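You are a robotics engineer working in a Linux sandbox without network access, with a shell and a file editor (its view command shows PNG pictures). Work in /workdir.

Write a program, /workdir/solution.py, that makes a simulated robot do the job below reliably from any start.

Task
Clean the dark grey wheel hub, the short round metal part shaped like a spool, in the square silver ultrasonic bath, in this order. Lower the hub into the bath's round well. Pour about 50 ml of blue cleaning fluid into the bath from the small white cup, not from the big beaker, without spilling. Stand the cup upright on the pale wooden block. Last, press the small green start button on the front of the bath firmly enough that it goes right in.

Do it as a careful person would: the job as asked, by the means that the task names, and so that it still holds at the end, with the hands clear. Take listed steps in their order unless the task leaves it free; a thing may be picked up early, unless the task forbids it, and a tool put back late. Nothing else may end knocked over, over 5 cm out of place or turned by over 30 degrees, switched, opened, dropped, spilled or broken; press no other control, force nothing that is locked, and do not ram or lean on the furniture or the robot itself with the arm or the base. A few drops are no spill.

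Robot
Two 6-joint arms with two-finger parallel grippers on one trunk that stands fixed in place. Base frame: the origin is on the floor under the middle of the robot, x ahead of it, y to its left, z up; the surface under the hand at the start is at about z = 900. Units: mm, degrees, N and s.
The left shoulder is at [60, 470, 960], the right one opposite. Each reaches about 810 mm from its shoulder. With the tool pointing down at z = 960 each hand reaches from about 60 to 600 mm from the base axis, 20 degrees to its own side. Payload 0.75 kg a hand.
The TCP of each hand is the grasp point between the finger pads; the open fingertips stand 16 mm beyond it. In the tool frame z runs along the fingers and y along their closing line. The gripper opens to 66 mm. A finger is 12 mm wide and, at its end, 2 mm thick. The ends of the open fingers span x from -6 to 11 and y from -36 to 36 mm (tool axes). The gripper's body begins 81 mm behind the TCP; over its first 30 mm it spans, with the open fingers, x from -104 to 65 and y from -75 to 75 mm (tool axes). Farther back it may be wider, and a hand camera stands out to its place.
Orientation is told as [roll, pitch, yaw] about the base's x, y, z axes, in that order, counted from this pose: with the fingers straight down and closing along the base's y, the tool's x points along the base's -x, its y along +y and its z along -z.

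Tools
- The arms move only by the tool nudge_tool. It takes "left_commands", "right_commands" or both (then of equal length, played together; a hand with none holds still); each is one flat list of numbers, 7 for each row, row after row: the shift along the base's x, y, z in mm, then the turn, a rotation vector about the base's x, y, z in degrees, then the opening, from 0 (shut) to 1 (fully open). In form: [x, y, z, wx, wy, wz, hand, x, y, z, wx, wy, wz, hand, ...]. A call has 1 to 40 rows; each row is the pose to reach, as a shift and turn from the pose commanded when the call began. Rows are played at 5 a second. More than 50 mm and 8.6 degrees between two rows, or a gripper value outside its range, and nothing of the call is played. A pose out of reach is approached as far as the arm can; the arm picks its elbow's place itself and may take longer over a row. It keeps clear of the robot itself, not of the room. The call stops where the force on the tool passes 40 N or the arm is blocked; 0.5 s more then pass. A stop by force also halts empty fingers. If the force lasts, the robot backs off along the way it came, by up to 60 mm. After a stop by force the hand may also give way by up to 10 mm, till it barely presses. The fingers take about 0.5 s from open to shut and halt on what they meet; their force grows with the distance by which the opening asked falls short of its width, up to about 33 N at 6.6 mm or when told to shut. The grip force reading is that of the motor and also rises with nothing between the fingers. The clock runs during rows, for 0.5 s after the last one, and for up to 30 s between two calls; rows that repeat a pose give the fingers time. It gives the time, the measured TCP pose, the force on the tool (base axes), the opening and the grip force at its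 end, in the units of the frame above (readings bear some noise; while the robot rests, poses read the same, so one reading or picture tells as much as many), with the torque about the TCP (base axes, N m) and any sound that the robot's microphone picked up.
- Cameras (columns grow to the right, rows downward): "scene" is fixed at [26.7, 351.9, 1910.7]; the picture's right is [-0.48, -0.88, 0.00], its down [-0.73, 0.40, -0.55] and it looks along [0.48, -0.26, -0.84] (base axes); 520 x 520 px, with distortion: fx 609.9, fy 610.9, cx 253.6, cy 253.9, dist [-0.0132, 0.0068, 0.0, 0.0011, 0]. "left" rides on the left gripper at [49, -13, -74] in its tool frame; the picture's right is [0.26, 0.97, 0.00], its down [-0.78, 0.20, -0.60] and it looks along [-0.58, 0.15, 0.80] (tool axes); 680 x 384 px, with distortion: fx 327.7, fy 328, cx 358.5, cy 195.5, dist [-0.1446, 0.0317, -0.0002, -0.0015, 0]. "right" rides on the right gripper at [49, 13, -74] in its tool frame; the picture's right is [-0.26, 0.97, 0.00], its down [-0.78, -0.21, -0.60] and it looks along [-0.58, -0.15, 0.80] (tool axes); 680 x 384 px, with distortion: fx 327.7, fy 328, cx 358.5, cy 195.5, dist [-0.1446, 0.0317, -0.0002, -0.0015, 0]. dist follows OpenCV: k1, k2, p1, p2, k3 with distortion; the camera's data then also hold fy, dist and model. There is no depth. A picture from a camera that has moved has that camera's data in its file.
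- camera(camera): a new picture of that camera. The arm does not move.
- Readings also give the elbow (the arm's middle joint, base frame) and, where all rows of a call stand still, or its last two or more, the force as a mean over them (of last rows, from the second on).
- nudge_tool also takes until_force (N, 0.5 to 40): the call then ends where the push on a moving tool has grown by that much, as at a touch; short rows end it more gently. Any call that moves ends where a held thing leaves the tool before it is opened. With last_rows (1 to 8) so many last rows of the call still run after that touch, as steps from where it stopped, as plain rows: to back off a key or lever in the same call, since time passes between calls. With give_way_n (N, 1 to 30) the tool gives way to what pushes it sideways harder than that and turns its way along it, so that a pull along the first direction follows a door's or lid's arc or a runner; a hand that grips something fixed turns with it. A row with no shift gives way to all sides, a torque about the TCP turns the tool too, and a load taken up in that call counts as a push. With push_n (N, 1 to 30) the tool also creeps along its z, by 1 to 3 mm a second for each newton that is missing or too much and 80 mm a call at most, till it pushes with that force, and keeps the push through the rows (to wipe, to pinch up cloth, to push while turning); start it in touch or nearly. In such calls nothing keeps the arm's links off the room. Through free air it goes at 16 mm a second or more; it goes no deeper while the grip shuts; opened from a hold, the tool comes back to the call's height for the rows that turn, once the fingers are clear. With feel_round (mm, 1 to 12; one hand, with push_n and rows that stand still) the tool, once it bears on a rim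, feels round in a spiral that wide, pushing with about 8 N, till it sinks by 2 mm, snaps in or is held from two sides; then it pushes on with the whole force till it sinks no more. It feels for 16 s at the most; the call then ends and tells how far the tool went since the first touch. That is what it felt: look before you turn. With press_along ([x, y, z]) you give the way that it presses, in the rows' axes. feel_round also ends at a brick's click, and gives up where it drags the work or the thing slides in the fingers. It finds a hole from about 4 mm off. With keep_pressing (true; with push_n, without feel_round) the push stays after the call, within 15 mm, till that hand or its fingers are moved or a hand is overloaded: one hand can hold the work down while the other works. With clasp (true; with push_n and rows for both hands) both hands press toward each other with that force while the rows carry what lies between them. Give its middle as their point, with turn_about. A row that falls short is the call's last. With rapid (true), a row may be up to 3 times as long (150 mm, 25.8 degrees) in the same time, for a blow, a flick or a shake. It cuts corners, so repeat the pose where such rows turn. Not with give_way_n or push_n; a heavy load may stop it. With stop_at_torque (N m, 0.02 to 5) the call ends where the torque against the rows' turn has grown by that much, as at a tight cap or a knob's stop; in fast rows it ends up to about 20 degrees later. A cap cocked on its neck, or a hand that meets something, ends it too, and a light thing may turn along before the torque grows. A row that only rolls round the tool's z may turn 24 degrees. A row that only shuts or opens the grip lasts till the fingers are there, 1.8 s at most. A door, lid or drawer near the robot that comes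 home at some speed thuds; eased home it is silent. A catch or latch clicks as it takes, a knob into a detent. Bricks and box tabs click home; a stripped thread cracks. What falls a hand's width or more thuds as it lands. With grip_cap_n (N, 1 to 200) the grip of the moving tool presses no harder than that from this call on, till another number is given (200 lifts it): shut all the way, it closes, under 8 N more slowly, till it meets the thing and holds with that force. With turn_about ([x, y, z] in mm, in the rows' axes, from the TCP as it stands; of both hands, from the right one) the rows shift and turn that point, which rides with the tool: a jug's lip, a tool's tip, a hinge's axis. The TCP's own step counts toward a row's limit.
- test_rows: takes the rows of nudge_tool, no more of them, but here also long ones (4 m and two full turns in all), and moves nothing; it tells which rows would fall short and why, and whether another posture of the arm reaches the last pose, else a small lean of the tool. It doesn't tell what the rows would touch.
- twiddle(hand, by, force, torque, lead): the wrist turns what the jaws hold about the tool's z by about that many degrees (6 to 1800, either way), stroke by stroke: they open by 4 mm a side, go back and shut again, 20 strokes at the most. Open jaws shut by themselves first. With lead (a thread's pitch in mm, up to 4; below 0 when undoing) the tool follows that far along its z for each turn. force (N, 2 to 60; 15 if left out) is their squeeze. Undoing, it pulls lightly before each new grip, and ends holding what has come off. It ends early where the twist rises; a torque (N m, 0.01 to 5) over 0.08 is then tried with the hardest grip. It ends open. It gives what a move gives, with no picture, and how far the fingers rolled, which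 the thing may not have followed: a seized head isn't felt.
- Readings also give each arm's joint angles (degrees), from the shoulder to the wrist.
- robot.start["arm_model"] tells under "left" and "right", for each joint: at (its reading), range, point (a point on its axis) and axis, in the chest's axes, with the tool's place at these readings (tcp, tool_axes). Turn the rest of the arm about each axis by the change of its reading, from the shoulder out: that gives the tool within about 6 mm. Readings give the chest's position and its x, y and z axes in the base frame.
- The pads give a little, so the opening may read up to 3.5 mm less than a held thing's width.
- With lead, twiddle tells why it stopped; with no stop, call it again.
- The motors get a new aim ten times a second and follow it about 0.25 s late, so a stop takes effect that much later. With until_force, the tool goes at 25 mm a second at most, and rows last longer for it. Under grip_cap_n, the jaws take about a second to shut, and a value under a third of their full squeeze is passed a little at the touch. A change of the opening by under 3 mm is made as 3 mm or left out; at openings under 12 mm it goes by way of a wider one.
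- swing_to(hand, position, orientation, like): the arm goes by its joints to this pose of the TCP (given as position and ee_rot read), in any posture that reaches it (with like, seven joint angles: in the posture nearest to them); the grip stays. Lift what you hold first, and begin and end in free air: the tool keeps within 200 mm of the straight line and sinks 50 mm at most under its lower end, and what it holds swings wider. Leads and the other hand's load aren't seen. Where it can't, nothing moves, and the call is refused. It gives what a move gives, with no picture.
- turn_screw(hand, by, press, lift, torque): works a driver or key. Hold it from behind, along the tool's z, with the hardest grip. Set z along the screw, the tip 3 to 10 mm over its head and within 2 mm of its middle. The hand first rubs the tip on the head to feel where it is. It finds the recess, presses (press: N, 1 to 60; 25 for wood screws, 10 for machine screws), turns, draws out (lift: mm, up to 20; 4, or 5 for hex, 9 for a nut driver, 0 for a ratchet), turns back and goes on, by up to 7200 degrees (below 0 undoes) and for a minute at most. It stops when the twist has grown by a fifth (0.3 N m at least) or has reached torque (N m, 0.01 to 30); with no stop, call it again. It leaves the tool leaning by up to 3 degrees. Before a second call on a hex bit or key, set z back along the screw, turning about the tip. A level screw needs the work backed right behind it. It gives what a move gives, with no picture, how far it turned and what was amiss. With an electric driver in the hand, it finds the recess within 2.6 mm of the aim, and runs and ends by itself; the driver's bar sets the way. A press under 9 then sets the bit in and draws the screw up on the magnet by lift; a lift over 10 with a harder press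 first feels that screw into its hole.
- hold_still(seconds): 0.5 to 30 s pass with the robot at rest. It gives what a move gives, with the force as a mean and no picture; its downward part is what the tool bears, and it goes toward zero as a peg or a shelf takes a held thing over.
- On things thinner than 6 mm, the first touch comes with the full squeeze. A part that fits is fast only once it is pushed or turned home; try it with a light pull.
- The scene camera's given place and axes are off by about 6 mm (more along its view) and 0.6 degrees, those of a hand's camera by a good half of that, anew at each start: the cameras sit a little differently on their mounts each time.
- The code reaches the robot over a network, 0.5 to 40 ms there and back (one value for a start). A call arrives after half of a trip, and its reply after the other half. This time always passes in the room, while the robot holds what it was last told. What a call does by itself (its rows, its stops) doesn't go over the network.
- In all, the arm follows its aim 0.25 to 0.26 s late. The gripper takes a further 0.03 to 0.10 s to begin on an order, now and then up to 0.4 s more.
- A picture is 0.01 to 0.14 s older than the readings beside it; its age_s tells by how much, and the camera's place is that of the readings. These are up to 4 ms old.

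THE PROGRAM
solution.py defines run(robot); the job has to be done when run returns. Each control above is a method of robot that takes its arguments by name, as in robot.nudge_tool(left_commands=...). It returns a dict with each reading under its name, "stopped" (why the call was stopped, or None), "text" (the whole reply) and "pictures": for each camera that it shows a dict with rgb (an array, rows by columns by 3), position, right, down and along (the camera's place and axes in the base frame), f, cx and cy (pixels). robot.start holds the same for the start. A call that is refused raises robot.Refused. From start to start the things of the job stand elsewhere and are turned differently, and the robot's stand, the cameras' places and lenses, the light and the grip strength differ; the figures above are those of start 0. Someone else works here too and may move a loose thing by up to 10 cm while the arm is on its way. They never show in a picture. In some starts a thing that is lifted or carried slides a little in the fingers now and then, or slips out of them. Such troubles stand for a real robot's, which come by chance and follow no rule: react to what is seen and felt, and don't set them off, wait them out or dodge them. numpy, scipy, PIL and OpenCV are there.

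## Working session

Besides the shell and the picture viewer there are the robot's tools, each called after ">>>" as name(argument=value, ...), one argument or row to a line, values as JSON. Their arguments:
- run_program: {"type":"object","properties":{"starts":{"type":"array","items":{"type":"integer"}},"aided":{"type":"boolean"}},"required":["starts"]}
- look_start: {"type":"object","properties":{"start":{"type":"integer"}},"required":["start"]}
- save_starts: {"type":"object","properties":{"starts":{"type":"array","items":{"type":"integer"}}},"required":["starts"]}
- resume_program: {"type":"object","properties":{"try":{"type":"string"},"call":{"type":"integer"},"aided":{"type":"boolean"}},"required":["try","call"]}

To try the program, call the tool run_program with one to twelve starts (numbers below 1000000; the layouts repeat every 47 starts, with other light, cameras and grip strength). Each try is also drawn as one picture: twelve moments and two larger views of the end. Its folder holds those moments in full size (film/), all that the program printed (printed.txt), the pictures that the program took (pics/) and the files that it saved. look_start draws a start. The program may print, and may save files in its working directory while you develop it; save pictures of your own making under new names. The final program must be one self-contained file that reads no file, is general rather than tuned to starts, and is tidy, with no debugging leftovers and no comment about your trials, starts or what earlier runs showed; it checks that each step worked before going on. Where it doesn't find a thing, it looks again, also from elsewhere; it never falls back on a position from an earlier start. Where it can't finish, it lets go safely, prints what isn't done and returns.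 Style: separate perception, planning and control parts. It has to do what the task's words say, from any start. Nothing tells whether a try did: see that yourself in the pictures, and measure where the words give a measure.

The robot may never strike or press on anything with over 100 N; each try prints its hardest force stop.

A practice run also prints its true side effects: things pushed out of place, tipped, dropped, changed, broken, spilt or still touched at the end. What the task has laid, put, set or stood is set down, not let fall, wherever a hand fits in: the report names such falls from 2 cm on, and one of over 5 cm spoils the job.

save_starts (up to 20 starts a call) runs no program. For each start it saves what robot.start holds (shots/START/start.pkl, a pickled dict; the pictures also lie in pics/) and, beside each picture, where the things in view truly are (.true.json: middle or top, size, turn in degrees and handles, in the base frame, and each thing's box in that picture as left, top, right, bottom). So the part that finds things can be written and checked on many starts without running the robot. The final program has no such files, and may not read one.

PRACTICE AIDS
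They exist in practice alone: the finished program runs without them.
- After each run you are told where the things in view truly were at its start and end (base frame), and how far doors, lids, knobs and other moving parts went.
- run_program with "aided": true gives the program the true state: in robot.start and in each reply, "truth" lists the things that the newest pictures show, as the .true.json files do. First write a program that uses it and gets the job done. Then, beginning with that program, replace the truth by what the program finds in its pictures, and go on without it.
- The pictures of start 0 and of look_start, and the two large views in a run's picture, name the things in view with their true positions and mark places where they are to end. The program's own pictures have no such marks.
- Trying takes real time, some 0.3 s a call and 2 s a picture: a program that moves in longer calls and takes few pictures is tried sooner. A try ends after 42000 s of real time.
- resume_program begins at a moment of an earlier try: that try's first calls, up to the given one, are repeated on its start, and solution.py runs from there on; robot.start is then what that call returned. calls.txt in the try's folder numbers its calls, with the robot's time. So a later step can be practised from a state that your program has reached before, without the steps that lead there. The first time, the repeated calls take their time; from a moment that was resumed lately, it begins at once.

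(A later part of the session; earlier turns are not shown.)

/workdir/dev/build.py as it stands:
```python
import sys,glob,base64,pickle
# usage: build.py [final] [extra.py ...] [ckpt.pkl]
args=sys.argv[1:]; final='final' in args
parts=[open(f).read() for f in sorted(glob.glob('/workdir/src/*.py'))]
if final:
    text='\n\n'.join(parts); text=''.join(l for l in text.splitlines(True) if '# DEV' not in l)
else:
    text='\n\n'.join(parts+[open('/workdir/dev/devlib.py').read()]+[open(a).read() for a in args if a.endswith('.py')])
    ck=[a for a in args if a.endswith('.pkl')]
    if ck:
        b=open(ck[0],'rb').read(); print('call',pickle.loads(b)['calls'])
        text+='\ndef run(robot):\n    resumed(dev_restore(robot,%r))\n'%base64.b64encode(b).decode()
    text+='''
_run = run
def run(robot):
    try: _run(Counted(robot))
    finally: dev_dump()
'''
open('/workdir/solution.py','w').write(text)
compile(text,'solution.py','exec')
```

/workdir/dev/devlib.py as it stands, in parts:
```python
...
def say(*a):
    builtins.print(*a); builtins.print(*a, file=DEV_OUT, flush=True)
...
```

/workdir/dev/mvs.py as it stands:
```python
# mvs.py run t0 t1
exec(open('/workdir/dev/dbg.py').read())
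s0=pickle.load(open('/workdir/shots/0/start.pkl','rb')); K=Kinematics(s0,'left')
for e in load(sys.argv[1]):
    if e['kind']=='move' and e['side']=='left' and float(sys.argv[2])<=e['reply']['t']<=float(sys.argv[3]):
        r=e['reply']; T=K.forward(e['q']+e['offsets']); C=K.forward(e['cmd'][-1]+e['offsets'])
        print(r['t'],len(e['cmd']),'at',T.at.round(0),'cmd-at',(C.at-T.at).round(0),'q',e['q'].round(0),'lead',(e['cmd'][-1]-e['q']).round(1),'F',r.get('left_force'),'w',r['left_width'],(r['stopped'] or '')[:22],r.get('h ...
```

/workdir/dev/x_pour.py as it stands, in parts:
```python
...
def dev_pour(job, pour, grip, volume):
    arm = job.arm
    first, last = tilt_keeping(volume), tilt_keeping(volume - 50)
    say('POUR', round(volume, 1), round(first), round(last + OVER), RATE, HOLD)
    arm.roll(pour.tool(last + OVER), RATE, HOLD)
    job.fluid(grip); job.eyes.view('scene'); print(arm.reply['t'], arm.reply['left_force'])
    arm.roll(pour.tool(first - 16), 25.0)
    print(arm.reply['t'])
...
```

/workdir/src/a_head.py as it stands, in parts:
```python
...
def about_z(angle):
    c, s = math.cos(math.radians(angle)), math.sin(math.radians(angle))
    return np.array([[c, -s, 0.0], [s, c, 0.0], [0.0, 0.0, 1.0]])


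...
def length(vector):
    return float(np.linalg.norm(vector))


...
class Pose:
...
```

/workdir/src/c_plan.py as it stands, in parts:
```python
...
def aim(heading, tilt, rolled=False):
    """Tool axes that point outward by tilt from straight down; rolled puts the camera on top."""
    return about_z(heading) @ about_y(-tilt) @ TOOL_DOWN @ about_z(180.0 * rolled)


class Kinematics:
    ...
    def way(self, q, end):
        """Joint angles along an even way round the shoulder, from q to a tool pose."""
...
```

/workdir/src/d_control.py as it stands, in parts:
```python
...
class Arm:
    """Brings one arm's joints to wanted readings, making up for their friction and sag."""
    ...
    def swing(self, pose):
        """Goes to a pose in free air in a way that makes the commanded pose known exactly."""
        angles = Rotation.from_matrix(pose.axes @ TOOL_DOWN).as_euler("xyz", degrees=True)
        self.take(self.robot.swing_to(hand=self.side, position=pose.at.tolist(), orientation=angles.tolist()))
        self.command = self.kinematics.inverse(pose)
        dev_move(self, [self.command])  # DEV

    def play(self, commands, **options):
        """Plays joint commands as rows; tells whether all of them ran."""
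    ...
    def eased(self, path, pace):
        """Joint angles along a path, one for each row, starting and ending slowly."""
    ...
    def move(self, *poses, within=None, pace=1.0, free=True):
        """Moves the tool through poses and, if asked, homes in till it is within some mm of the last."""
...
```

```bash
cd /workdir && ls runs/015_start1; cat runs/015_start1/printed.txt | head -40; cat runs/015_start1/out.txt | cut -c1-220 | head -90
```

```text
calls.txt
film
film.png
log.pkl
out.txt
pics
printed.txt
solution.py
no hub
POUR 84.1 48 64 35.0 0.6
mount [ 52.7 -12.6 -76.3] [ 48.5 -12.8 -75. ]
 p0 scene bath  at [576.4 249.6 899.8] lean 0.1 sup 0.86 view 1.00 true [581.0, 247.0, 970.0] err [-5.  3. -0.]
 p0 scene hub  at [270.9 215.9 900. ] lean 0.0 sup 0.69 view 1.00 true [276.0, 215.0, 922.0] err [-5.  1. -0.]
 p0 scene cup  at [368.6 143.4 900. ] lean 0.0 sup 0.82 view 1.00 true [373.0, 142.0, 935.0] err [-4.  1. -0.]
 p0 scene block  at [ 472.7 -114.   900. ] lean 0.0 sup 0.92 view 1.00 true [477.0, -117.0, 917.0] err [-4.  3. -0.]
 p0 scene beaker  at [412.7 380.9 899.8] lean 0.0 sup 0.78 view 1.00 true [418.0, 380.0, 965.0] err [-5.  1. -0.]
 p1 left bath  at [582.6 257.5 896.5] lean 1.1 sup 0.91 view 0.95 true [581.0, 247.0, 970.0] err [ 2. 10. -3.]
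   offsets [ 0.  -0.  -0.1 -0.5 -0.7 -0.3] now [586.1 249.8 900.4] 0.1
no hub
 p2 left bath  at [585.9 243.1 901.9] lean 1.2 sup 0.79 view 0.75 true [581.0, 247.0, 970.0] err [ 5. -4.  2.]
   offsets [ 0.  -0.  -0.  -0.4 -0.5  0.8] now [584.7 247.3 900.2] 0.2
 p3 left bath  at [584.3 246.4 900.3] lean 0.3 sup 0.78 view 0.75 true [581.0, 247.0, 970.0] err [ 3. -1.  0.]
   offsets [ 0.   0.  -0.  -0.4 -0.6  1. ] now [584.5 246.9 900.2] 0.2
  !! 29.0 {'stopped': 'stopped in row 27 (left hand): the force on the tool passed its limit at 40 N (the readings are from after the stop); the commanded pose is now the measured one'}
  !! 31.4 {'left hand out of reach, approached as far as the arm can': 'row 9 (row 9: the arm is stretched; short by 24.0 mm and 1.0 degrees)'}
 p4 left block  at [ 478.8 -114.9  899.6] lean 0.7 sup 0.99 view 0.97 true [477.0, -117.0, 917.0] err [ 2.  2. -0.]
   offsets [ 0.  -0.1 -0.  -0.6 -0.1  0.5] now [ 476.  -114.1  899.3] 0.2
  fluid (79.2, 3.3, 0.002)
 p5 left cup  at [375.5 142.8 903.6] lean 0.8 sup 0.93 view 1.00 true [373.0, 142.0, 935.0] err [2. 1. 4.]
   offsets [ 0.  -0.1  0.2 -1.2 -0.1  0.5] now [372.1 143.1 900.6] 0.2
  fluid (83.3, 2.4, 0.003)
 p6 left cup  at [373.  142.2 901.9] lean 0.4 sup 0.97 view 1.00 true [373.0, 142.0, 935.0] err [0. 0. 2.]
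   offsets [ 0.  -0.   0.3 -1.5 -0.4  0.7] now [371.7 140.9 900.4] 0.1
  fluid (79.3, 0.6, 0.0)
 p7 left cup  at [371.6 141.  902.1] lean 0.5 sup 0.93 view 0.70 true [373.0, 142.0, 935.0] err [-1. -1.  2.]
   offsets [ 0.   0.   0.3 -1.8 -0.7  1.1] now [370.5 140.  900.6] 0.2
  off [-1.1 -0.8  1.9]
  fluid (81.8, 0.9, 0.0)
 p8 left cup  at [371.3 139.7 899.7] lean 0.1 sup 0.99 view 0.70 true [373.0, 142.0, 935.0] err [-2. -2. -0.]
   offsets [ 0.  -0.   0.3 -1.8 -0.7  1.1] now [371.3 139.6 899.9] 0.0
  off [ 0.3  0.6 -1.2]
  fluid (82.8, 1.0, 0.0)
 p9 left cup  at [371.4 139.9 899.1] lean 0.3 sup 1.00 view 0.51 true [373.0, 142.0, 935.0] err [-2. -2. -1.]
   offsets [ 0.  -0.1  0.3 -1.8 -0.7  1. ] now [371.5 139.7 899.7] 0.1
  off [ 0.1 -0.5 -0.2]
width 58.9 15.5
 p10 left cup held at [372.2 139.7 899.4] lean 0.8 sup 1.00 view 0.47 true [373.0, 142.0, 935.0] err [-1. -2. -1.]
 p11 left cup held at [374.2 139.1 929.2] lean 1.0 sup 0.88 view 0.47 true [375.0, 141.0, 964.0] err [-1. -2.  0.]
width 58.9 [-7.3897035  -0.22637886 26.19395052] 0.4570122540410643
 p12 left cup held at [374.1 139.1 929.2] lean 1.0 sup 0.88 view 0.47 true [375.0, 141.0, 964.0] err [-1. -2.  0.]
 p12 left cup fluid at [373.9 138.6 929.1] lean 0.4 sup 0.00 view 0.00 true [375.0, 141.0, 964.0] err [-1. -2.  0.]
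  fluid (83.5, 1.1, 0.0) 58.9
 p13 left cup held at [374.1 139.1 929.2] lean 1.0 sup 0.88 view 0.47 true [375.0, 141.0, 964.0] err [-1. -2.  0.]
 p13 left cup fluid at [373.9 138.5 929.1] lean 0.3 sup 0.00 view 0.00 true [375.0, 141.0, 964.0] err [-1. -2.  0.]
  fluid (83.3, 1.0, 0.0) 58.9
tilts 48.16759270040454 64.69436575250442 [ 586.6691509   211.16271364 1066.21502069] [[593.28529563 209.05311349]
 [584.3653403  269.08296473]
 [580.69088418 293.81145785]] [584.47579947 246.87250515 900.21502069] [270.85482223 215.9005555  899.97267269]
 p14 left cup held at [ 564.2  233.9 1054.7] lean 0.3 sup 0.97 view 0.49 true [565.0, 239.0, 1091.0] err [-1. -5. -1.]
 p14 left cup fluid at [ 563.7  233.6 1054.7] lean 0.4 sup 0.00 view 0.00 true [565.0, 239.0, 1091.0] err [-1. -5. -1.]
  fluid (84.1, 1.3, 0.0) 58.6
 p15 left cup held at [ 590.6  197.4 1042.2] lean 31.2 sup 0.87 view 0.49 true [596.0, 221.0, 1073.0] err [ -5. -24.  23.]
  fluid (78.9, 27.3, 0.018, 136.5) 58.6
POUR 84.1 48 64 35.0 0.6
 p16 left cup held at [ 595.7  191.8 1053.3] lean 61.4 sup 0.63 view 0.49 true [588.0, 227.0, 1071.0] err [  8. -35.  40.]
  fluid (42.2, 60.7, 0.043, 43.7) 58.3
79.8 [-16.7, 9.7, -8.0]
82.9
 p18 left cup held at [ 588.8  199.5 1045.7] lean 28.8 sup 0.97 view 0.49 true [595.0, 221.0, 1078.0] err [ -6. -22.  21.]
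  fluid (53.0, 22.8, 0.05, 145.8) 58.3
 p19 left cup held at [ 558.   226.9 1046.7] lean 2.2 sup 0.97 view 0.49 true [560.0, 231.0, 1083.0] err [-2. -4.  1.]
 p19 left cup fluid at [ 558.1  225.7 1046.3] lean 1.6 sup 0.00 view 0.00 true [560.0, 231.0, 1083.0] err [-2. -5.  0.]
  fluid (50.6, 2.4, 0.0) 58.3
 p20 left cup held at [467.3 -97.4 933.2] lean 9.8 sup 0.47 view 0.46 true [473.0, -97.0, 969.0] err [-6. -0. -1.]
 p20 left cup fluid at [467.4 -97.6 933. ] lean 9.7 sup 0.00 view 0.00 true [473.0, -97.0, 969.0] err [-6. -1. -1.]
  fluid (57.4, 4.7, 0.037) 57.5
borne True
  !! 132.0 {'stopped': 'stopped in row 5 (left hand): the force on the tool passed its limit at 40 N (the readings are from after the stop); the commanded pose is now the measured one'}
 p23 left cup first at [469.1 -95.6 934.2] lean 15.2 sup 0.37 view 0.57 true [473.0, -97.0, 969.0] err [-4.  1.  0.]
  fluid (48.8, 2.4, 0.002)
 p23 left cup  at [ 467.5 -100.6  932.9] lean 1.2 sup 1.00 view 0.33 true [473.0, -97.0, 969.0] err [-6. -4. -1.]
   offsets [ 0.  -0.   0.3 -1.4 -1.5  1.6] now [ 469.8 -101.9  934.1] 0.2
```

```bash
cd /workdir && python3 dev/mvs.py 15.1 0 400 | cut -c1-200; python3 dev/force.py 15.1 15.2 14.0 10.3
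```

```text
1.7 1 at [ 230.  639. 1156.] cmd-at [-1.  1.  1.] q [ 45. -19.  91.   0. 109.   0.] lead [ 0.4 -0.  -0.2 -0.1  0.   0. ] F [-2.3, -3.4, -2.1] w 65.9  
11.1 25 at [ 363.  301. 1210.] cmd-at [ 2. -1.  6.] q [-31.  -8.  72.   3.  98.  -7.] lead [-0.1  0.1 -1.1  0.3 -0.1  0. ] F [-11.1, 7.6, -13.5] w 65.9  
17.1 27 at [ 463.  286. 1168.] cmd-at [ 2. -1.  3.] q [-30.  -1.  77.  14.  76.  76.] lead [ 0.  -0.1 -0.1  0.1 -0.7  0.3] F [-1.6, 0.2, 4.5] w 65.9  
23.0 26 at [ 532.  271. 1137.] cmd-at [-1. -1.  1.] q [-30.   5.  80.  24.  56. 147.] lead [-0.2 -0.3  0.3  0.4 -0.3 -0.4] F [2.4, -1.7, 7.3] w 65.9  
29.0 29 at [ 438.  -75. 1056.] cmd-at [-2.  3.  4.] q [-60.  41.  38.  21.  62. 149.] lead [-0.1 -4.4  8.5  2.  -6.9 -2.8] F [-13.4, 25.1, -10.2] w 65.9 stopped in row 27 (lef 
31.4 21 at [ 435.  -69. 1114.] cmd-at [  3.  -5. -70.] q [-60.  48.  14.  18.  78. 155.] lead [ -0.2  -9.5  32.3   4.3 -22.3  -8.6] F [-1.4, 0.9, -3.8] w 65.9  
36.0 20 at [ 326.  178. 1072.] cmd-at [  6.  -6. -23.] q [-59. -17. 118.  34.  43. 129.] lead [ 0.6  3.   1.1  1.  -2.7 -1. ] F [2.6, -3.6, 8.2] w 65.9  
38.5 9 at [ 347.  146. 1007.] cmd-at [  8.  -9. -18.] q [-66.   3. 109.  52.  57.  92.] lead [ 1.   3.4 -1.3 -0.3 -2.  -0.4] F [-4.6, 14.2, -3.8] w 65.9  
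39.4 2 at [ 349.  143. 1010.] cmd-at [  9.  -8. -20.] q [-65.   3. 108.  50.  58.  92.] lead [ 1.3  3.5 -1.3 -0.7 -2.   0.2] F [-5.9, 13.8, -4.1] w 65.9  
41.5 7 at [317. 142. 971.] cmd-at [  6.  -6. -23.] q [-70.   4. 114.  54.  56.  82.] lead [ 1.1  3.5 -0.4  0.  -2.5 -0.4] F [1.6, -2.4, 6.2] w 65.9  
42.5 2 at [317. 141. 972.] cmd-at [  8. -10. -19.] q [-70.   4. 114.  54.  56.  82.] lead [ 1.2  3.5 -1.3 -0.  -2.5 -0.6] F [-4.9, 13.2, -1.8] w 65.9  
43.4 2 at [318. 144. 969.] cmd-at [  6.  -6. -23.] q [-70.   4. 114.  54.  56.  81.] lead [ 1.1  3.6 -0.7 -0.4 -2.3 -0.3] F [0.1, -5.2, 5.9] w 65.9  
44.3 2 at [320. 140. 975.] cmd-at [  5.  -9. -19.] q [-70.   4. 113.  54.  56.  82.] lead [ 0.7  3.5 -1.1 -0.  -2.  -0.4] F [-3.7, 14.7, -2.8] w 65.9  
45.3 2 at [316. 141. 970.] cmd-at [  4.  -4. -15.] q [-70.   4. 114.  54.  57.  82.] lead [ 0.9  2.  -0.1 -0.2 -2.1 -1. ] F [7.3, -13.0, -1.5] w 65.9  
46.2 2 at [318. 143. 971.] cmd-at [  6.  -5. -13.] q [-70.   4. 114.  54.  57.  81.] lead [ 1.2  2.  -0.2  0.1 -2.7 -0.7] F [2.3, -12.5, -0.6] w 65.9  
47.9 5 at [340. 142. 947.] cmd-at [  9.  -9. -20.] q [-67.   8. 114.  57.  52.  79.] lead [ 1.2  3.7 -1.5  0.3 -2.5 -0.6] F [-6.4, 12.6, -0.1] w 65.9  
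48.9 2 at [342. 139. 948.] cmd-at [  8.  -6. -21.] q [-67.   8. 114.  58.  52.  79.] lead [ 1.2  3.7 -1.3  0.1 -2.  -0.3] F [-3.8, 9.9, 0.8] w 65.9  
49.8 2 at [341. 142. 946.] cmd-at [  5.  -3. -15.] q [-67.   8. 114.  57.  52.  79.] lead [ 1.   2.3 -0.4 -0.  -2.2 -0.8] F [4.8, -9.3, -0.4] w 65.9  
50.8 2 at [342. 140. 947.] cmd-at [  7. -10.  -9.] q [-67.   8. 114.  58.  52.  79.] lead [ 0.9  2.2 -1.3  0.4 -2.4 -0.5] F [-2.1, 5.0, -6.8] w 65.9  
52.4 5 at [363. 141. 927.] cmd-at [  8.  -8. -23.] q [-64.  11. 114.  61.  48.  77.] lead [ 1.   4.3 -2.  -0.2 -1.9  0.2] F [-3.7, 5.7, 4.5] w 65.9  
53.4 2 at [363. 142. 921.] cmd-at [  7. -10. -20.] q [-64.  12. 114.  60.  48.  78.] lead [ 0.6  4.2 -2.4 -0.4 -1.4  0.4] F [-5.2, 14.9, -0.4] w 65.9  
54.3 2 at [364. 138. 926.] cmd-at [  7. -10. -10.] q [-64.  12. 113.  60.  48.  78.] lead [ 0.6  2.6 -1.9  0.3 -1.4 -0.8] F [-0.8, 6.8, -6.7] w 65.9  
55.2 2 at [363. 140. 924.] cmd-at [  5.  -5. -14.] q [-64.  12. 113.  60.  48.  77.] lead [ 0.8  2.5 -1.1  0.1 -1.7 -0.4] F [6.6, -12.0, -2.4] w 65.9  
56.1 2 at [364. 140. 925.] cmd-at [  8. -10.  -9.] q [-64.  12. 113.  60.  48.  78.] lead [ 1.   2.4 -1.9 -0.  -2.1 -0.4] F [-3.6, 3.2, -6.7] w 65.9  
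58.8 8 at [364. 139. 925.] cmd-at [ 8. -9. -9.] q [-64.  12. 113.  60.  48.  78.] lead [ 0.9  2.4 -1.8  0.1 -1.9 -0.6] F [-1.2, -1.7, -0.1] w 58.9  
60.8 7 at [366. 139. 955.] cmd-at [ 7. -9. -2.] q [-63.  10. 110.  56.  51.  85.] lead [ 0.7  1.5 -1.8 -0.4 -1.3 -0.1] F [2.8, -1.3, -9.0] w 58.9  
70.4 40 at [ 558.  234. 1081.] cmd-at [  7.  -5. -19.] q [-33.  13.  80.  30.  50. 137.] lead [ 0.   2.5 -0.5  0.  -0.8  0.1] F [3.9, -3.0, 6.7] w 58.6  
76.9 29 at [ 588.  210. 1066.] cmd-at [  8.  -5. -13.] q [-28.  21.  69.   7.  51. 124.] lead [ 0.5  2.  -0.6 -1.9 -1.5  1.8] F [-20.9, 10.9, -10.3] w 58.6  
79.8 11 at [ 585.  211. 1070.] cmd-at [  7.  -5. -14.] q [-28.  21.  68.   8.  54.  69.] lead [ 0.6  1.   1.6 -2.5 -4.1  2.3] F [-16.7, 9.7, -8.0] w 58.3  
82.9 12 at [ 586.  211. 1070.] cmd-at [  4.  -4. -11.] q [-28.  21.  67.   7.  54. 126.] lead [ 0.2  1.1  0.3 -1.4 -1.5  1.9] F [8.0, -5.4, 5.9] w 58.3  
93.5 27 at [ 552.  227. 1073.] cmd-at [ 0. -3.  0.] q [-33.  13.  81.  28.  50. 140.] lead [-0.2 -0.   0.3  0.4 -0.8 -0.2] F [17.3, -12.3, 3.8] w 58.3  
99.7 27 at [ 412.   39. 1114.] cmd-at [  3.  -6. -12.] q [-57.  13.  74.  26.  53. 144.] lead [-0.   1.5  0.1  0.5 -1.2 -0. ] F [4.0, -5.4, 4.2] w 58.3  
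105.6 27 at [ 467. -106. 1006.] cmd-at [  6.  -6. -11.] q [-60.  52.  29.  23.  57. 149.] lead [ 0.2  4.6 -6.7 -0.5  1.9  1.6] F [-17.4, 30.0, -6.1] w 57.5  
106.7 3 at [ 465. -108.  998.] cmd-at [  8.  -4. -13.] q [-60.  53.  29.  23.  57. 150.] lead [  0.5   7.  -11.7  -1.3   4.9   3.1] F [-3.1, 5.8, 1.9] w 57.5  
107.9 3 at [465. -99. 961.] cmd-at [  8.  -6. -12.] q [-59.  55.  30.  22.  59. 151.] lead [  0.3   7.7 -13.1  -1.2   5.4   3. ] F [-19.2, 31.9, -7.2] w 57.5  
109.2 4 at [466. -99. 961.] cmd-at [  5.  -6. -21.] q [-60.  55.  30.  23.  59. 150.] lead [  0.1   8.4 -13.3  -1.2   6.2   3. ] F [-9.5, 17.0, 0.9] w 57.5  
110.5 4 at [466. -98. 958.] cmd-at [  1.  -6. -29.] q [-59.  55.  31.  23.  59. 150.] lead [ -0.    9.1 -13.7  -2.1   7.    4. ] F [6.0, -7.8, 9.2] w 57.5  
111.9 4 at [464. -97. 957.] cmd-at [  1.  -6. -33.] q [-59.  55.  30.  22.  60. 151.] lead [ -0.    8.9 -12.4  -1.7   6.1   3.7] F [6.8, -9.0, 12.1] w 57.5  
113.2 4 at [466. -99. 956.] cmd-at [  2.  -7. -29.] q [-60.  55.  30.  23.  59. 150.] lead [ -0.    8.9 -13.   -1.7   6.2   3.6] F [13.7, -21.7, 15.1] w 57.5  
114.8 4 at [466. -99. 955.] cmd-at [  1.  -6. -29.] q [-59.  55.  31.  22.  59. 151.] lead [  0.    9.  -13.4  -2.    6.8   3.9] F [3.4, -4.7, 8.6] w 57.0  
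115.9 3 at [465. -99. 954.] cmd-at [ -0.  -7. -28.] q [-59.  55.  31.  22.  59. 150.] lead [ -0.3   9.1 -13.7  -1.6   7.    3.4] F [18.3, -29.1, 13.2] w 57.0  
117.0 3 at [464. -98. 954.] cmd-at [ -1.  -9. -29.] q [-59.  55.  31.  22.  59. 151.] lead [ -0.4   9.1 -13.5  -1.7   6.5   3.2] F [-7.6, 18.8, 1.8] w 56.7  
118.2 3 at [463. -99. 954.] cmd-at [  2. -10. -26.] q [-60.  55.  30.  23.  60. 150.] lead [ -0.1   8.7 -12.8  -1.6   5.    3.2] F [-12.9, 23.4, 2.8] w 57.0  
119.3 3 at [ 464. -103.  953.] cmd-at [  5.  -7. -24.] q [-60.  56.  30.  22.  58. 151.] lead [  0.3   8.5 -12.8  -1.9   5.4   3.1] F [-17.5, 29.7, 0.7] w 56.7  
120.4 3 at [ 464. -102.  953.] cmd-at [  7.  -3. -25.] q [-60.  56.  30.  22.  59. 150.] lead [  0.4   8.5 -12.8  -1.4   6.1   3.3] F [-14.7, 25.6, -0.7] w 56.7  
121.5 3 at [ 464. -102.  952.] cmd-at [  7.  -2. -25.] q [-60.  56.  30.  22.  59. 150.] lead [  0.5   8.5 -12.9  -1.8   6.3   3.7] F [9.5, -20.9, 11.2] w 56.7  
123.2 3 at [ 468. -102.  951.] cmd-at [  9.  -6. -17.] q [-59.  56.  31.  23.  57. 150.] lead [  0.4   8.4 -13.5  -1.4   5.3   2.9] F [-18.0, 29.3, -1.9] w 56.2  
124.3 3 at [ 471. -106.  952.] cmd-at [  5.  -8. -16.] q [-59.  56.  31.  23.  55. 149.] lead [  0.    8.2 -13.5  -1.4   5.7   3. ] F [-4.0, 5.9, 1.2] w 55.9  
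125.3 2 at [ 471. -108.  956.] cmd-at [ 6. -8. -2.] q [-59.  56.  30.  23.  55. 149.] lead [  0.1   6.8 -12.8  -1.4   5.    3. ] F [-5.7, 10.8, -2.9] w 55.9  
126.3 2 at [ 472. -108.  959.] cmd-at [ 6. -8. -6.] q [-59.  56.  30.  24.  55. 148.] lead [  0.1   6.7 -11.8  -1.5   4.5   2.9] F [-3.9, 6.5, -0.6] w 55.9  
127.2 2 at [ 472. -109.  959.] cmd-at [ 6. -8. -9.] q [-59.  56.  30.  24.  55. 148.] lead [  0.1   6.6 -11.1  -1.3   3.9   2.7] F [-4.8, 7.9, 1.4] w 55.9  
128.1 2 at [ 473. -109.  960.] cmd-at [  6.  -7. -13.] q [-59.  56.  30.  24.  55. 148.] lead [  0.1   6.5 -10.3  -1.2   3.7   2.5] F [-0.2, 0.2, 3.6] w 55.9  
130.5 6 at [ 473. -109.  961.] cmd-at [  5.  -8. -14.] q [-59.  56.  30.  24.  55. 148.] lead [  0.1   6.5 -10.1  -1.3   3.4   2.6] F [-14.3, 25.2, -6.8] w 65.9  
132.0 9 at [ 466. -106.  962.] cmd-at [-19.   8.  42.] q [-60.  54.  32.  24.  55. 147.] lead [-1.4 -6.7  4.8  0.9  1.8 -0.7] F [-19.5, 31.6, -4.6] w 65.9 stopped in row 5 (left 
133.9 7 at [465. -95. 948.] cmd-at [ -0.   8. -32.] q [-59.  62.  16.  20.  70. 154.] lead [ 0.4  1.6  1.6 -0.3  0.9  1.4] F [-3.0, 2.3, 12.4] w 65.9  
305.88027069427017 300.00623326857726 199.70445663529895 11.221929538577225 [[-175.         -104.           11.22192954 -175.            0.         -175.        ]
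 [ 175.           70.          178.          175.          126.          175.        ]]
15.1 28
  q2 15 30 n 1 Fmax 13 tau1 -9.3 -9.3 tau2 -5.3 -5.3 tau4 -1.34 -1.34 lead1 1.6 1.6 lead2 1.6 1.6
  q2 60 80 n 5 Fmax 26 tau1 -2.1 3.1 tau2 -3.6 7.6 tau4 -1.93 4.52 lead1 -0.1 2.0 lead2 -1.1 0.3
  q2 80 100 n 4 Fmax 22 tau1 -2.8 0.8 tau2 -4.6 0.7 tau4 -3.36 0.52 lead1 -0.3 2.5 lead2 -0.5 0.3
  q2 100 140 n 18 Fmax 16 tau1 -2.3 3.7 tau2 -3.9 4.8 tau4 -2.71 2.74 lead1 1.5 3.7 lead2 -1.9 1.1
15.2 65
  q2 15 30 n 12 Fmax 35 tau1 -4.5 5.5 tau2 -6.3 7.5 tau4 -5.64 6.29 lead1 -3.0 0.3 lead2 -3.2 0.6
  q2 40 50 n 7 Fmax 31 tau1 -2.2 3.0 tau2 -5.2 6.6 tau4 -4.90 5.32 lead1 -3.1 -0.7 lead2 -0.7 0.4
  q2 50 60 n 1 Fmax 22 tau1 2.2 2.2 tau2 5.6 5.6 tau4 3.78 3.78 lead1 -0.0 -0.0 lead2 -1.0 -1.0
  q2 60 80 n 15 Fmax 23 tau1 -3.5 5.3 tau2 -5.2 7.0 tau4 -3.92 4.09 lead1 -3.1 -0.1 lead2 -1.2 0.4
  q2 80 100 n 17 Fmax 22 tau1 -3.8 3.5 tau2 -4.7 5.3 tau4 -3.04 2.77 lead1 -2.5 -0.2 lead2 -0.9 0.3
  q2 100 140 n 13 Fmax 14 tau1 -2.8 4.8 tau2 -4.1 4.4 tau4 -2.17 2.17 lead1 -2.1 -0.0 lead2 -1.0 0.3
14.0 31
  q2 15 30 n 1 Fmax 4 tau1 -1.1 -1.1 tau2 -0.1 -0.1 tau4 0.90 0.90 lead1 -1.2 -1.2 lead2 1.0 1.0
  q2 30 40 n 2 Fmax 21 tau1 5.1 6.1 tau2 4.6 5.4 tau4 2.09 3.75 lead1 -2.1 -1.8 lead2 0.7 2.8
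  q2 50 60 n 3 Fmax 21 tau1 0.5 2.7 tau2 3.6 5.8 tau4 3.51 4.57 lead1 -0.4 -0.2 lead2 -0.8 -0.6
  q2 60 80 n 2 Fmax 17 tau1 2.4 3.6 tau2 -2.2 5.7 tau4 -2.82 3.14 lead1 -1.7 -1.0 lead2 -0.3 1.0
  q2 80 100 n 19 Fmax 18 tau1 -5.1 5.3 tau2 -4.2 5.8 tau4 -1.68 2.88 lead1 -2.7 3.1 lead2 -1.5 0.3
  q2 100 140 n 4 Fmax 18 tau1 -2.8 1.2 tau2 -4.3 -2.6 tau4 -2.44 -0.50 lead1 -2.4 2.4 lead2 -0.8 0.2
10.3 27
  q2 50 60 n 1 Fmax 20 tau1 1.7 1.7 tau2 4.8 4.8 tau4 3.67 3.67 lead1 -0.5 -0.5 lead2 -0.3 -0.3
  q2 60 80 n 8 Fmax 21 tau1 -0.2 3.2 tau2 -5.4 7.0 tau4 -4.14 4.27 lead1 -2.8 -0.4 lead2 -1.1 -0.0
  q2 80 100 n 1 Fmax 14 tau1 0.1 0.1 tau2 -3.7 -3.7 tau4 -2.51 -2.51 lead1 -1.3 -1.3 lead2 -0.0 -0.0
  q2 100 140 n 17 Fmax 18 tau1 -2.9 6.1 tau2 -4.8 4.4 tau4 -2.78 2.62 lead1 -2.7 0.0 lead2 -1.0 0.3
```

```bash
cd /workdir && cat > dev/x_stop.py <<'EOF'
def run(robot):
    arm = Arm(robot, 'left'); K = arm.kinematics
    def pose(bend, head=-55):
        d = math.sqrt(K.upper**2 + K.fore**2 + 2*K.upper*K.fore*math.cos(math.radians(bend))); h = 260.
        wrist = K.shoulder + about_z(head) @ [math.sqrt(d*d-h*h), 0, h]; ax = aim(head, 45)
        return Pose(wrist + ax[:, 2]*K.hand, ax)
    def rep(tag, t0):
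        r = arm.reply
        return '%s %.1fs F%.0f b%.0f%s' % (tag, r['t']-t0, length(r['left_force']), arm.q[2]-K.crank, ' STOP' if r['stopped'] else '')
    arm.swing(pose(110)); o = []
    for b in (90, 70, 55, 40, 28, 15, 28, 40, 55, 70, 90):
        t0 = arm.reply['t']; ok = arm.move(pose(b)); o.append('%d:%.0f%s' % (b, length(arm.reply['left_force']), '' if ok else '!'))
        if not ok: arm.swing(pose(b))
    say(' '.join(o)); o = []
    for b in (70, 15, 70, 15, 30, 15, 70):
        t0 = arm.reply['t']; arm.swing(pose(b)); o.append(rep('sw%d' % b, t0))
    say(' | '.join(o[1:]))
    for name, opt in (('plain', {}), ('rapid', dict(rapid=True)), ('give', dict(give_way_n=30.))):
        o = []; arm.swing(pose(70))
        for b in (15, 70):
            t0 = arm.reply['t']; ang = arm.eased([arm.q] + K.way(arm.q, pose(b)), 1.5)
            ok = arm.play(list(ang[1:] + arm.sag), **opt); o.append(rep(name, t0))
            arm.swing(pose(b))
        say(' | '.join(o))
EOF
python3 dev/build.py dev/x_stop.py
```

```text
(no output)
```

>>> run_program(
  starts=[1,4,5,6,7],
)

```text
start 1: the program ran to its end; ended at 48 s after 35 calls; force stops 10, the hardest at 40 N; side effects: none; picture: runs/016_start1/film.png
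truly, at the start (base frame, mm): wheel hub with a proud bearing middle [276.0, 215.0, 922.0], turned 82.0 degrees; ultrasonic bath middle [581.0, 247.0, 970.0], turned -91.0 degrees; degreaser cup middle [373.0, 142.0, 935.0], turned -171.0 degrees; pine offcut middle [477.0, -117.0, 917.0], turned 79.0 degrees; ultrasonic bath start button middle [474.0, 183.0, 935.0], slid to -0.0 (shut 0.0, open 4.0); beaker of cleaning fluid middle [418.0, 380.0, 965.0], turned 90.0 degrees; tarnished brass strip middle [279.0, -465.0, 906.0], turned 90.0 degrees; red charger lead middle [401.0, 565.0, 908.0]; red charger clip middle [438.0, 610.0, 946.0], turned 90.0 degrees; oily rag middle [320.0, 294.0, 902.0], its own corners [[375.0, 267.0, 901.0], [373.0, 267.0, 903.0], [265.0, 269.0, 903.0], [266.0, 269.0, 901.0]], 72% lying open; hub bearing middle [276.0, 215.0, 950.0], slid to 0.0 (shut 0.0, open 9.0); rusty steel bar middle [338.0, -250.0, 906.0], turned -90.0 degrees; greasy sprocket middle [310.0, -700.0, 901.0], turned 90.0 degrees; car charger dial middle [597.0, 608.0, 975.0], turned to 0.0 degrees (shut 0.0, open 140.0); black charger lead middle [401.0, 735.0, 908.0]; bench polisher switch middle [565.0, -250.0, 934.0], turned to -14.0 degrees (shut -14.0, open 14.0)
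truly, at the end (base frame, mm): wheel hub with a proud bearing middle [276.0, 215.0, 922.0], turned 82.0 degrees; ultrasonic bath middle [581.0, 247.0, 970.0], turned -91.0 degrees; degreaser cup middle [373.0, 142.0, 935.0], turned -171.0 degrees; pine offcut middle [477.0, -117.0, 917.0], turned 79.0 degrees; ultrasonic bath start button middle [474.0, 183.0, 935.0], slid to -0.0 (shut 0.0, open 4.0); tarnished brass strip middle [279.0, -465.0, 906.0], turned 90.0 degrees; hub bearing middle [276.0, 215.0, 950.0], slid to 0.0 (shut 0.0, open 9.0); rusty steel bar middle [338.0, -250.0, 906.0], turned -90.0 degrees; bench polisher switch middle [565.0, -250.0, 934.0], turned to -14.0 degrees (shut -14.0, open 14.0); oily rag middle [320.0, 294.0, 902.0], its own corners [[375.0, 267.0, 901.0], [373.0, 267.0, 903.0], [265.0, 269.0, 903.0], [266.0, 269.0, 901.0]], 72% lying open; greasy sprocket middle [310.0, -700.0, 901.0], turned 90.0 degrees; wire wheel and mop middle [638.0, -250.0, 1030.0], turned to 0.0 degrees (shut 0.0, open 360.0); beaker of cleaning fluid middle [418.0, 380.0, 965.0], turned 90.0 degrees
truly, parts that move: ultrasonic bath start button slides from 0 (shut) to 4 (open) mm: -0 at the start, -0 to -0 on the way, -0 at the end; hub bearing slides from 0 (shut) to 9 (open) mm: 0 at the start, 0 to 0 on the way, 0 at the end; car charger dial turns from 0 (shut) to 140 (open) degrees: 0 at the start, 0 to 0 on the way, 0 at the end; bench polisher switch turns from -14 (shut) to 14 (open) degrees: -14 at the start, -14 to -14 on the way, -14 at the end; wire wheel and mop turns from 0 (shut) to 360 (open) degrees: 0 at the start, 0 to 0 on the way, 0 at the end; speaker strips drawer slides from 0 (shut) to 115 (open) mm: 0 at the start, 0 to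 0 on the way, 0 at the end
90:18 70:22 55:26 40:31 28:36 15:37 28:37! 40:38 55:28 70:21 90:19
sw15 1.8s F37 b17 | sw70 1.2s F38 b25 STOP | sw15 0.9s F37 b16 | sw30 1.2s F36 b25 STOP | sw15 0.8s F26 b16 | sw70 1.2s F35 b25 STOP
plain 1.9s F36 b16 | plain 1.0s F37 b20 STOP
rapid 1.9s F37 b17 | rapid 1.0s F37 b19 STOP
give 2.0s F35 b14 | give 1.0s F38 b19 STOP

start 4: the program crashed; ended at 2 s after 2 calls; force stops 0; side effects: none; picture: runs/016_start4/film.png
truly, at the start (base frame, mm): wheel hub with a proud bearing middle [272.0, 101.0, 922.0], turned 65.0 degrees; ultrasonic bath middle [616.0, 150.0, 970.0], turned -90.0 degrees; degreaser cup middle [461.0, -15.0, 935.0], turned -42.0 degrees; pine offcut middle [476.0, -155.0, 917.0], turned 36.0 degrees; ultrasonic bath start button middle [510.0, 85.0, 935.0], slid to -0.0 (shut 0.0, open 4.0); tarnished brass strip middle [279.0, -515.0, 906.0], turned 90.0 degrees; red charger clip middle [438.0, 560.0, 946.0], turned 90.0 degrees; beaker of cleaning fluid middle [418.0, 330.0, 965.0], turned 90.0 degrees; red charger lead middle [401.0, 515.0, 908.0]; black charger clip middle [438.0, 640.0, 946.0], turned 90.0 degrees; rusty steel bar middle [338.0, -300.0, 906.0], turned -90.0 degrees; oily rag middle [320.0, 244.0, 902.0], its own corners [[375.0, 217.0, 901.0], [373.0, 217.0, 903.0], [265.0, 219.0, 903.0], [266.0, 219.0, 901.0]], 72% lying open; black charger lead middle [401.0, 685.0, 908.0]; car charger dial middle [597.0, 558.0, 975.0], turned to 0.0 degrees (shut 0.0, open 140.0); greasy sprocket middle [310.0, -750.0, 901.0], turned 90.0 degrees; bench polisher switch middle [565.0, -300.0, 934.0], turned to -14.0 degrees (shut -14.0, open 14.0)
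truly, at the end (base frame, mm): ultrasonic bath middle [616.0, 150.0, 970.0], turned -90.0 degrees; degreaser cup middle [461.0, -15.0, 935.0], turned -42.0 degrees; pine offcut middle [476.0, -155.0, 917.0], turned 36.0 degrees; ultrasonic bath start button middle [510.0, 85.0, 935.0], slid to -0.0 (shut 0.0, open 4.0); oily rag middle [320.0, 244.0, 902.0], its own corners [[375.0, 217.0, 901.0], [373.0, 217.0, 903.0], [265.0, 219.0, 903.0], [266.0, 219.0, 901.0]], 72% lying open; beaker of cleaning fluid middle [418.0, 330.0, 965.0], turned 90.0 degrees; tarnished brass strip middle [279.0, -515.0, 906.0], turned 90.0 degrees; rusty steel bar middle [338.0, -300.0, 906.0], turned -90.0 degrees; greasy sprocket middle [310.0, -750.0, 901.0], turned 90.0 degrees; bench polisher switch middle [565.0, -300.0, 934.0], turned to -14.0 degrees (shut -14.0, open 14.0); wire wheel and mop middle [638.0, -300.0, 1030.0], turned to 0.0 degrees (shut 0.0, open 360.0); red charger lead middle [401.0, 515.0, 908.0]
truly, parts that move: ultrasonic bath start button slides from 0 (shut) to 4 (open) mm: -0 at the start, -0 to -0 on the way, -0 at the end; car charger dial turns from 0 (shut) to 140 (open) degrees: 0 at the start, 0 to 0 on the way, 0 at the end; bench polisher switch turns from -14 (shut) to 14 (open) degrees: -14 at the start, -14 to -14 on the way, -14 at the end; hub bearing slides from 0 (shut) to 9 (open) mm: 0 at the start, 0 to 0 on the way, 0 at the end; wire wheel and mop turns from 0 (shut) to 360 (open) degrees: 0 at the start, 0 to 0 on the way, 0 at the end
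Traceback (most recent call last):
  File "solution.py", line 1437, in run
    try: _run(Counted(robot))
         ~~~~^^^^^^^^^^^^^^^^
  File "solution.py", line 1421, in run
    t0 = arm.reply['t']; ok = arm.move(pose(b)); o.append('%d:%.0f%s' % (b, length(arm.reply['left_force']), '' if ok else '!'))
                              ~~~~~~~~^^^^^^^^^
  File "solution.py", line 1076, in move
    done, goal = self.follow(path[1:] - offsets, pace, free), self.kinematics.forward(path[-1])
                 ~~~~~~~~~~~^^^^^^^^^^^^^^^^^^^^^^^^^^^^^^^^
  File "solution.py", line 1065, in follow
    done = self.play(commands + commands[-1:])
  File "solution.py", line 1038, in play
    self.take(self.robot.nudge_tool(**{self.side + "_commands": np.ravel(rows).tolist()}, **options))
              ~~~~~~~~~~~~~~~~~~~~~^^^^^^^^^^^^^^^^^^^^^^^^^^^^^^^^^^^^^^^^^^^^^^^^^^^^^^^^^^^^^^^^^
  File "solution.py", line 1381, in call
    return a(*x, **k)
Refused: 1.0015151515151515 is not a number from 0 to 1

start 5: the program crashed; ended at 2 s after 2 calls; force stops 0; side effects: none; picture: runs/016_start5/film.png
truly, at the start (base frame, mm): wheel hub with a proud bearing middle [313.0, 223.0, 922.0], turned -1.0 degrees; ultrasonic bath middle [616.0, 200.0, 970.0], turned -90.0 degrees; degreaser cup middle [415.0, 65.0, 935.0], turned -111.0 degrees; pine offcut middle [311.0, -48.0, 917.0], turned -8.0 degrees; ultrasonic bath start button middle [510.0, 135.0, 935.0], slid to -0.0 (shut 0.0, open 4.0); beaker of cleaning fluid middle [418.0, 380.0, 965.0], turned 90.0 degrees; tarnished brass strip middle [279.0, -465.0, 906.0], turned 90.0 degrees; red charger lead middle [401.0, 565.0, 908.0]; red charger clip middle [438.0, 610.0, 946.0], turned 90.0 degrees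; oily rag middle [320.0, 294.0, 902.0], its own corners [[375.0, 267.0, 901.0], [373.0, 267.0, 903.0], [265.0, 269.0, 903.0], [266.0, 269.0, 901.0]], 72% lying open; hub bearing middle [313.0, 223.0, 950.0], slid to 0.0 (shut 0.0, open 9.0); rusty steel bar middle [338.0, -250.0, 906.0], turned -90.0 degrees; greasy sprocket middle [310.0, -700.0, 901.0], turned 90.0 degrees; car charger dial middle [597.0, 608.0, 975.0], turned to 0.0 degrees (shut 0.0, open 140.0); black charger lead middle [401.0, 735.0, 908.0]; bench polisher switch middle [565.0, -250.0, 934.0], turned to -14.0 degrees (shut -14.0, open 14.0)
truly, at the end (base frame, mm): wheel hub with a proud bearing middle [313.0, 223.0, 922.0], turned -1.0 degrees; ultrasonic bath middle [616.0, 200.0, 970.0], turned -90.0 degrees; degreaser cup middle [415.0, 65.0, 935.0], turned -111.0 degrees; pine offcut middle [311.0, -48.0, 917.0], turned -8.0 degrees; ultrasonic bath start button middle [510.0, 135.0, 935.0], slid to -0.0 (shut 0.0, open 4.0); hub bearing middle [313.0, 223.0, 950.0], slid to 0.0 (shut 0.0, open 9.0); oily rag middle [320.0, 294.0, 902.0], its own corners [[375.0, 267.0, 901.0], [373.0, 267.0, 903.0], [265.0, 269.0, 903.0], [266.0, 269.0, 901.0]], 72% lying open; tarnished brass strip middle [279.0, -465.0, 906.0], turned 90.0 degrees; beaker of cleaning fluid middle [418.0, 380.0, 965.0], turned 90.0 degrees; rusty steel bar middle [338.0, -250.0, 906.0], turned -90.0 degrees; greasy sprocket middle [310.0, -700.0, 901.0], turned 90.0 degrees; bench polisher switch middle [565.0, -250.0, 934.0], turned to -14.0 degrees (shut -14.0, open 14.0); wire wheel and mop middle [638.0, -250.0, 1030.0], turned to 0.0 degrees (shut 0.0, open 360.0); red charger lead middle [401.0, 565.0, 908.0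]
truly, parts that move: ultrasonic bath start button slides from 0 (shut) to 4 (open) mm: -0 at the start, -0 to -0 on the way, -0 at the end; hub bearing slides from 0 (shut) to 9 (open) mm: 0 at the start, 0 to 0 on the way, 0 at the end; car charger dial turns from 0 (shut) to 140 (open) degrees: 0 at the start, 0 to 0 on the way, 0 at the end; bench polisher switch turns from -14 (shut) to 14 (open) degrees: -14 at the start, -14 to -14 on the way, -14 at the end; wire wheel and mop turns from 0 (shut) to 360 (open) degrees: 0 at the start, 0 to 0 on the way, 0 at the end
Traceback (most recent call last):
  File "solution.py", line 1437, in run
    try: _run(Counted(robot))
         ~~~~^^^^^^^^^^^^^^^^
  File "solution.py", line 1421, in run
    t0 = arm.reply['t']; ok = arm.move(pose(b)); o.append('%d:%.0f%s' % (b, length(arm.reply['left_force']), '' if ok else '!'))
                              ~~~~~~~~^^^^^^^^^
  File "solution.py", line 1076, in move
    done, goal = self.follow(path[1:] - offsets, pace, free), self.kinematics.forward(path[-1])
                 ~~~~~~~~~~~^^^^^^^^^^^^^^^^^^^^^^^^^^^^^^^^
  File "solution.py", line 1065, in follow
    done = self.play(commands + commands[-1:])
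  File "solution.py", line 1038, in play
    self.take(self.robot.nudge_tool(**{self.side + "_commands": np.ravel(rows).tolist()}, **options))
              ~~~~~~~~~~~~~~~~~~~~~^^^^^^^^^^^^^^^^^^^^^^^^^^^^^^^^^^^^^^^^^^^^^^^^^^^^^^^^^^^^^^^^^
  File "solution.py", line 1381, in call
    return a(*x, **k)
Refused: 1.0015151515151515 is not a number from 0 to 1

start 6: the program ran to its end; ended at 47 s after 34 calls; force stops 0; side effects: none; picture: runs/016_start6/film.png
truly, at the start (base frame, mm): wheel hub with a proud bearing middle [251.0, 119.0, 922.0], turned 112.0 degrees; ultrasonic bath middle [627.0, 48.0, 970.0], turned -103.0 degrees; degreaser cup middle [415.0, -11.0, 935.0], turned -160.0 degrees; pine offcut middle [446.0, -209.0, 917.0], turned -92.0 degrees; ultrasonic bath start button middle [509.0, 8.0, 935.0], slid to -0.0 (shut 0.0, open 4.0); red charger clip middle [438.0, 510.0, 946.0], turned 90.0 degrees; red charger lead middle [401.0, 465.0, 908.0]; tarnished brass strip middle [279.0, -565.0, 906.0], turned 90.0 degrees; black charger clip middle [438.0, 590.0, 946.0], turned 90.0 degrees; rusty steel bar middle [338.0, -350.0, 906.0], turned -90.0 degrees; beaker of cleaning fluid middle [418.0, 280.0, 965.0], turned 90.0 degrees; black charger lead middle [401.0, 635.0, 908.0]; car charger dial middle [597.0, 508.0, 975.0], turned to 0.0 degrees (shut 0.0, open 140.0); bench polisher switch middle [565.0, -350.0, 934.0], turned to -14.0 degrees (shut -14.0, open 14.0); oily rag middle [320.0, 194.0, 902.0], its own corners [[375.0, 167.0, 901.0], [373.0, 167.0, 903.0], [265.0, 169.0, 903.0], [266.0, 169.0, 901.0]], 72% lying open; wire wheel and mop middle [638.0, -350.0, 1030.0], turned to 0.0 degrees (shut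 0.0, open 360.0)
truly, at the end (base frame, mm): wheel hub with a proud bearing middle [251.0, 119.0, 922.0], turned 112.0 degrees; ultrasonic bath middle [627.0, 48.0, 970.0], turned -103.0 degrees; degreaser cup middle [415.0, -11.0, 935.0], turned -160.0 degrees; pine offcut middle [446.0, -209.0, 917.0], turned -92.0 degrees; hub bearing middle [251.0, 119.0, 950.0], slid to 0.0 (shut 0.0, open 9.0); oily rag middle [320.0, 194.0, 902.0], its own corners [[375.0, 167.0, 901.0], [373.0, 167.0, 903.0], [265.0, 169.0, 903.0], [266.0, 169.0, 901.0]], 72% lying open; tarnished brass strip middle [279.0, -565.0, 906.0], turned 90.0 degrees; rusty steel bar middle [338.0, -350.0, 906.0], turned -90.0 degrees; beaker of cleaning fluid middle [418.0, 280.0, 965.0], turned 90.0 degrees; bench polisher switch middle [565.0, -350.0, 934.0], turned to -14.0 degrees (shut -14.0, open 14.0); wire wheel and mop middle [638.0, -350.0, 1030.0], turned to 0.0 degrees (shut 0.0, open 360.0); greasy sprocket middle [310.0, -800.0, 901.0], turned 90.0 degrees; ultrasonic bath cord middle [803.0, 30.0, 941.0]; ultrasonic bath plug middle [837.0, 50.0, 1080.0], turned -90.0 degrees
truly, parts that move: ultrasonic bath start button slides from 0 (shut) to 4 (open) mm: -0 at the start, -0 to -0 on the way, -0 at the end; car charger dial turns from 0 (shut) to 140 (open) degrees: 0 at the start, 0 to 0 on the way, 0 at the end; bench polisher switch turns from -14 (shut) to 14 (open) degrees: -14 at the start, -14 to -14 on the way, -14 at the end; wire wheel and mop turns from 0 (shut) to 360 (open) degrees: 0 at the start, 0 to 0 on the way, 0 at the end; hub bearing slides from 0 (shut) to 9 (open) mm: 0 at the start, 0 to 0 on the way, 0 at the end; speaker strips drawer slides from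 0 (shut) to 115 (open) mm: 0 at the start, 0 to 0 on the way, 0 at the end
90:17 70:21 55:25 40:31 28:35 15:33 28:39 40:33 55:27 70:22 90:17
sw15 1.8s F36 b16 | sw70 1.8s F22 b70 | sw15 1.8s F35 b16 | sw30 1.0s F37 b30 | sw15 1.1s F36 b17 | sw70 1.8s F23 b70
plain 2.0s F35 b16 | plain 2.0s F23 b69
rapid 1.9s F35 b15 | rapid 1.9s F22 b69
give 1.9s F35 b15 | give 1.9s F22 b69

start 7: the program ran to its end; ended at 47 s after 34 calls; force stops 0; side effects: none; picture: runs/016_start7/film.png
truly, at the start (base frame, mm): wheel hub with a proud bearing middle [309.0, 169.0, 922.0], turned 3.0 degrees; ultrasonic bath middle [646.0, 183.0, 970.0], turned -92.0 degrees; degreaser cup middle [311.0, 75.0, 935.0], turned 72.0 degrees; pine offcut middle [451.0, -65.0, 917.0], turned -84.0 degrees; ultrasonic bath start button middle [537.0, 122.0, 935.0], slid to -0.0 (shut 0.0, open 4.0); beaker of cleaning fluid middle [418.0, 380.0, 965.0], turned 90.0 degrees; tarnished brass strip middle [279.0, -465.0, 906.0], turned 90.0 degrees; red charger lead middle [401.0, 565.0, 908.0]; red charger clip middle [438.0, 610.0, 946.0], turned 90.0 degrees; oily rag middle [320.0, 294.0, 902.0], its own corners [[375.0, 267.0, 901.0], [373.0, 267.0, 903.0], [265.0, 269.0, 903.0], [266.0, 269.0, 901.0]], 72% lying open; rusty steel bar middle [338.0, -250.0, 906.0], turned -90.0 degrees; greasy sprocket middle [310.0, -700.0, 901.0], turned 90.0 degrees; hub bearing middle [309.0, 169.0, 950.0], slid to 0.0 (shut 0.0, open 9.0); car charger dial middle [597.0, 608.0, 975.0], turned to 0.0 degrees (shut 0.0, open 140.0); black charger lead middle [401.0, 735.0, 908.0]; bench polisher switch middle [565.0, -250.0, 934.0], turned to -14.0 degrees (shut -14.0, open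 14.0)
truly, at the end (base frame, mm): wheel hub with a proud bearing middle [309.0, 169.0, 922.0], turned 3.0 degrees; ultrasonic bath middle [646.0, 183.0, 970.0], turned -92.0 degrees; degreaser cup middle [311.0, 75.0, 935.0], turned 72.0 degrees; pine offcut middle [451.0, -65.0, 917.0], turned -84.0 degrees; hub bearing middle [309.0, 169.0, 950.0], slid to 0.0 (shut 0.0, open 9.0); tarnished brass strip middle [279.0, -465.0, 906.0], turned 90.0 degrees; rusty steel bar middle [338.0, -250.0, 906.0], turned -90.0 degrees; oily rag middle [320.0, 294.0, 902.0], its own corners [[375.0, 267.0, 901.0], [373.0, 267.0, 903.0], [265.0, 269.0, 903.0], [266.0, 269.0, 901.0]], 72% lying open; bench polisher switch middle [565.0, -250.0, 934.0], turned to -14.0 degrees (shut -14.0, open 14.0); greasy sprocket middle [310.0, -700.0, 901.0], turned 90.0 degrees; wire wheel and mop middle [638.0, -250.0, 1030.0], turned to 0.0 degrees (shut 0.0, open 360.0); beaker of cleaning fluid middle [418.0, 380.0, 965.0], turned 90.0 degrees; drill chuck middle [518.0, -850.0, 1243.0], turned to 0.0 degrees (shut 0.0, open 360.0)
truly, parts that move: ultrasonic bath start button slides from 0 (shut) to 4 (open) mm: -0 at the start, -0 to -0 on the way, -0 at the end; hub bearing slides from 0 (shut) to 9 (open) mm: 0 at the start, 0 to 0 on the way, 0 at the end; car charger dial turns from 0 (shut) to 140 (open) degrees: 0 at the start, 0 to 0 on the way, 0 at the end; bench polisher switch turns from -14 (shut) to 14 (open) degrees: -14 at the start, -14 to -14 on the way, -14 at the end; wire wheel and mop turns from 0 (shut) to 360 (open) degrees: 0 at the start, 0 to 0 on the way, 0 at the end; drill chuck turns from 0 (shut) to 360 (open) degrees: 0 at the start, 0 to 0 on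 the way, 0 at the end; speaker strips drawer slides from 0 (shut) to 115 (open) mm: 0 at the start, 0 to 0 on the way, 0 at the end
90:15 70:18 55:21 40:26 28:31 15:31 28:34 40:31 55:25 70:20 90:16
sw15 1.8s F31 b17 | sw70 1.8s F19 b70 | sw15 1.7s F32 b17 | sw30 1.0s F34 b30 | sw15 1.0s F30 b17 | sw70 1.8s F20 b70
plain 2.1s F31 b16 | plain 1.9s F20 b70
rapid 1.9s F31 b18 | rapid 1.9s F20 b69
give 2.0s F31 b16 | give 1.9s F20 b70
```

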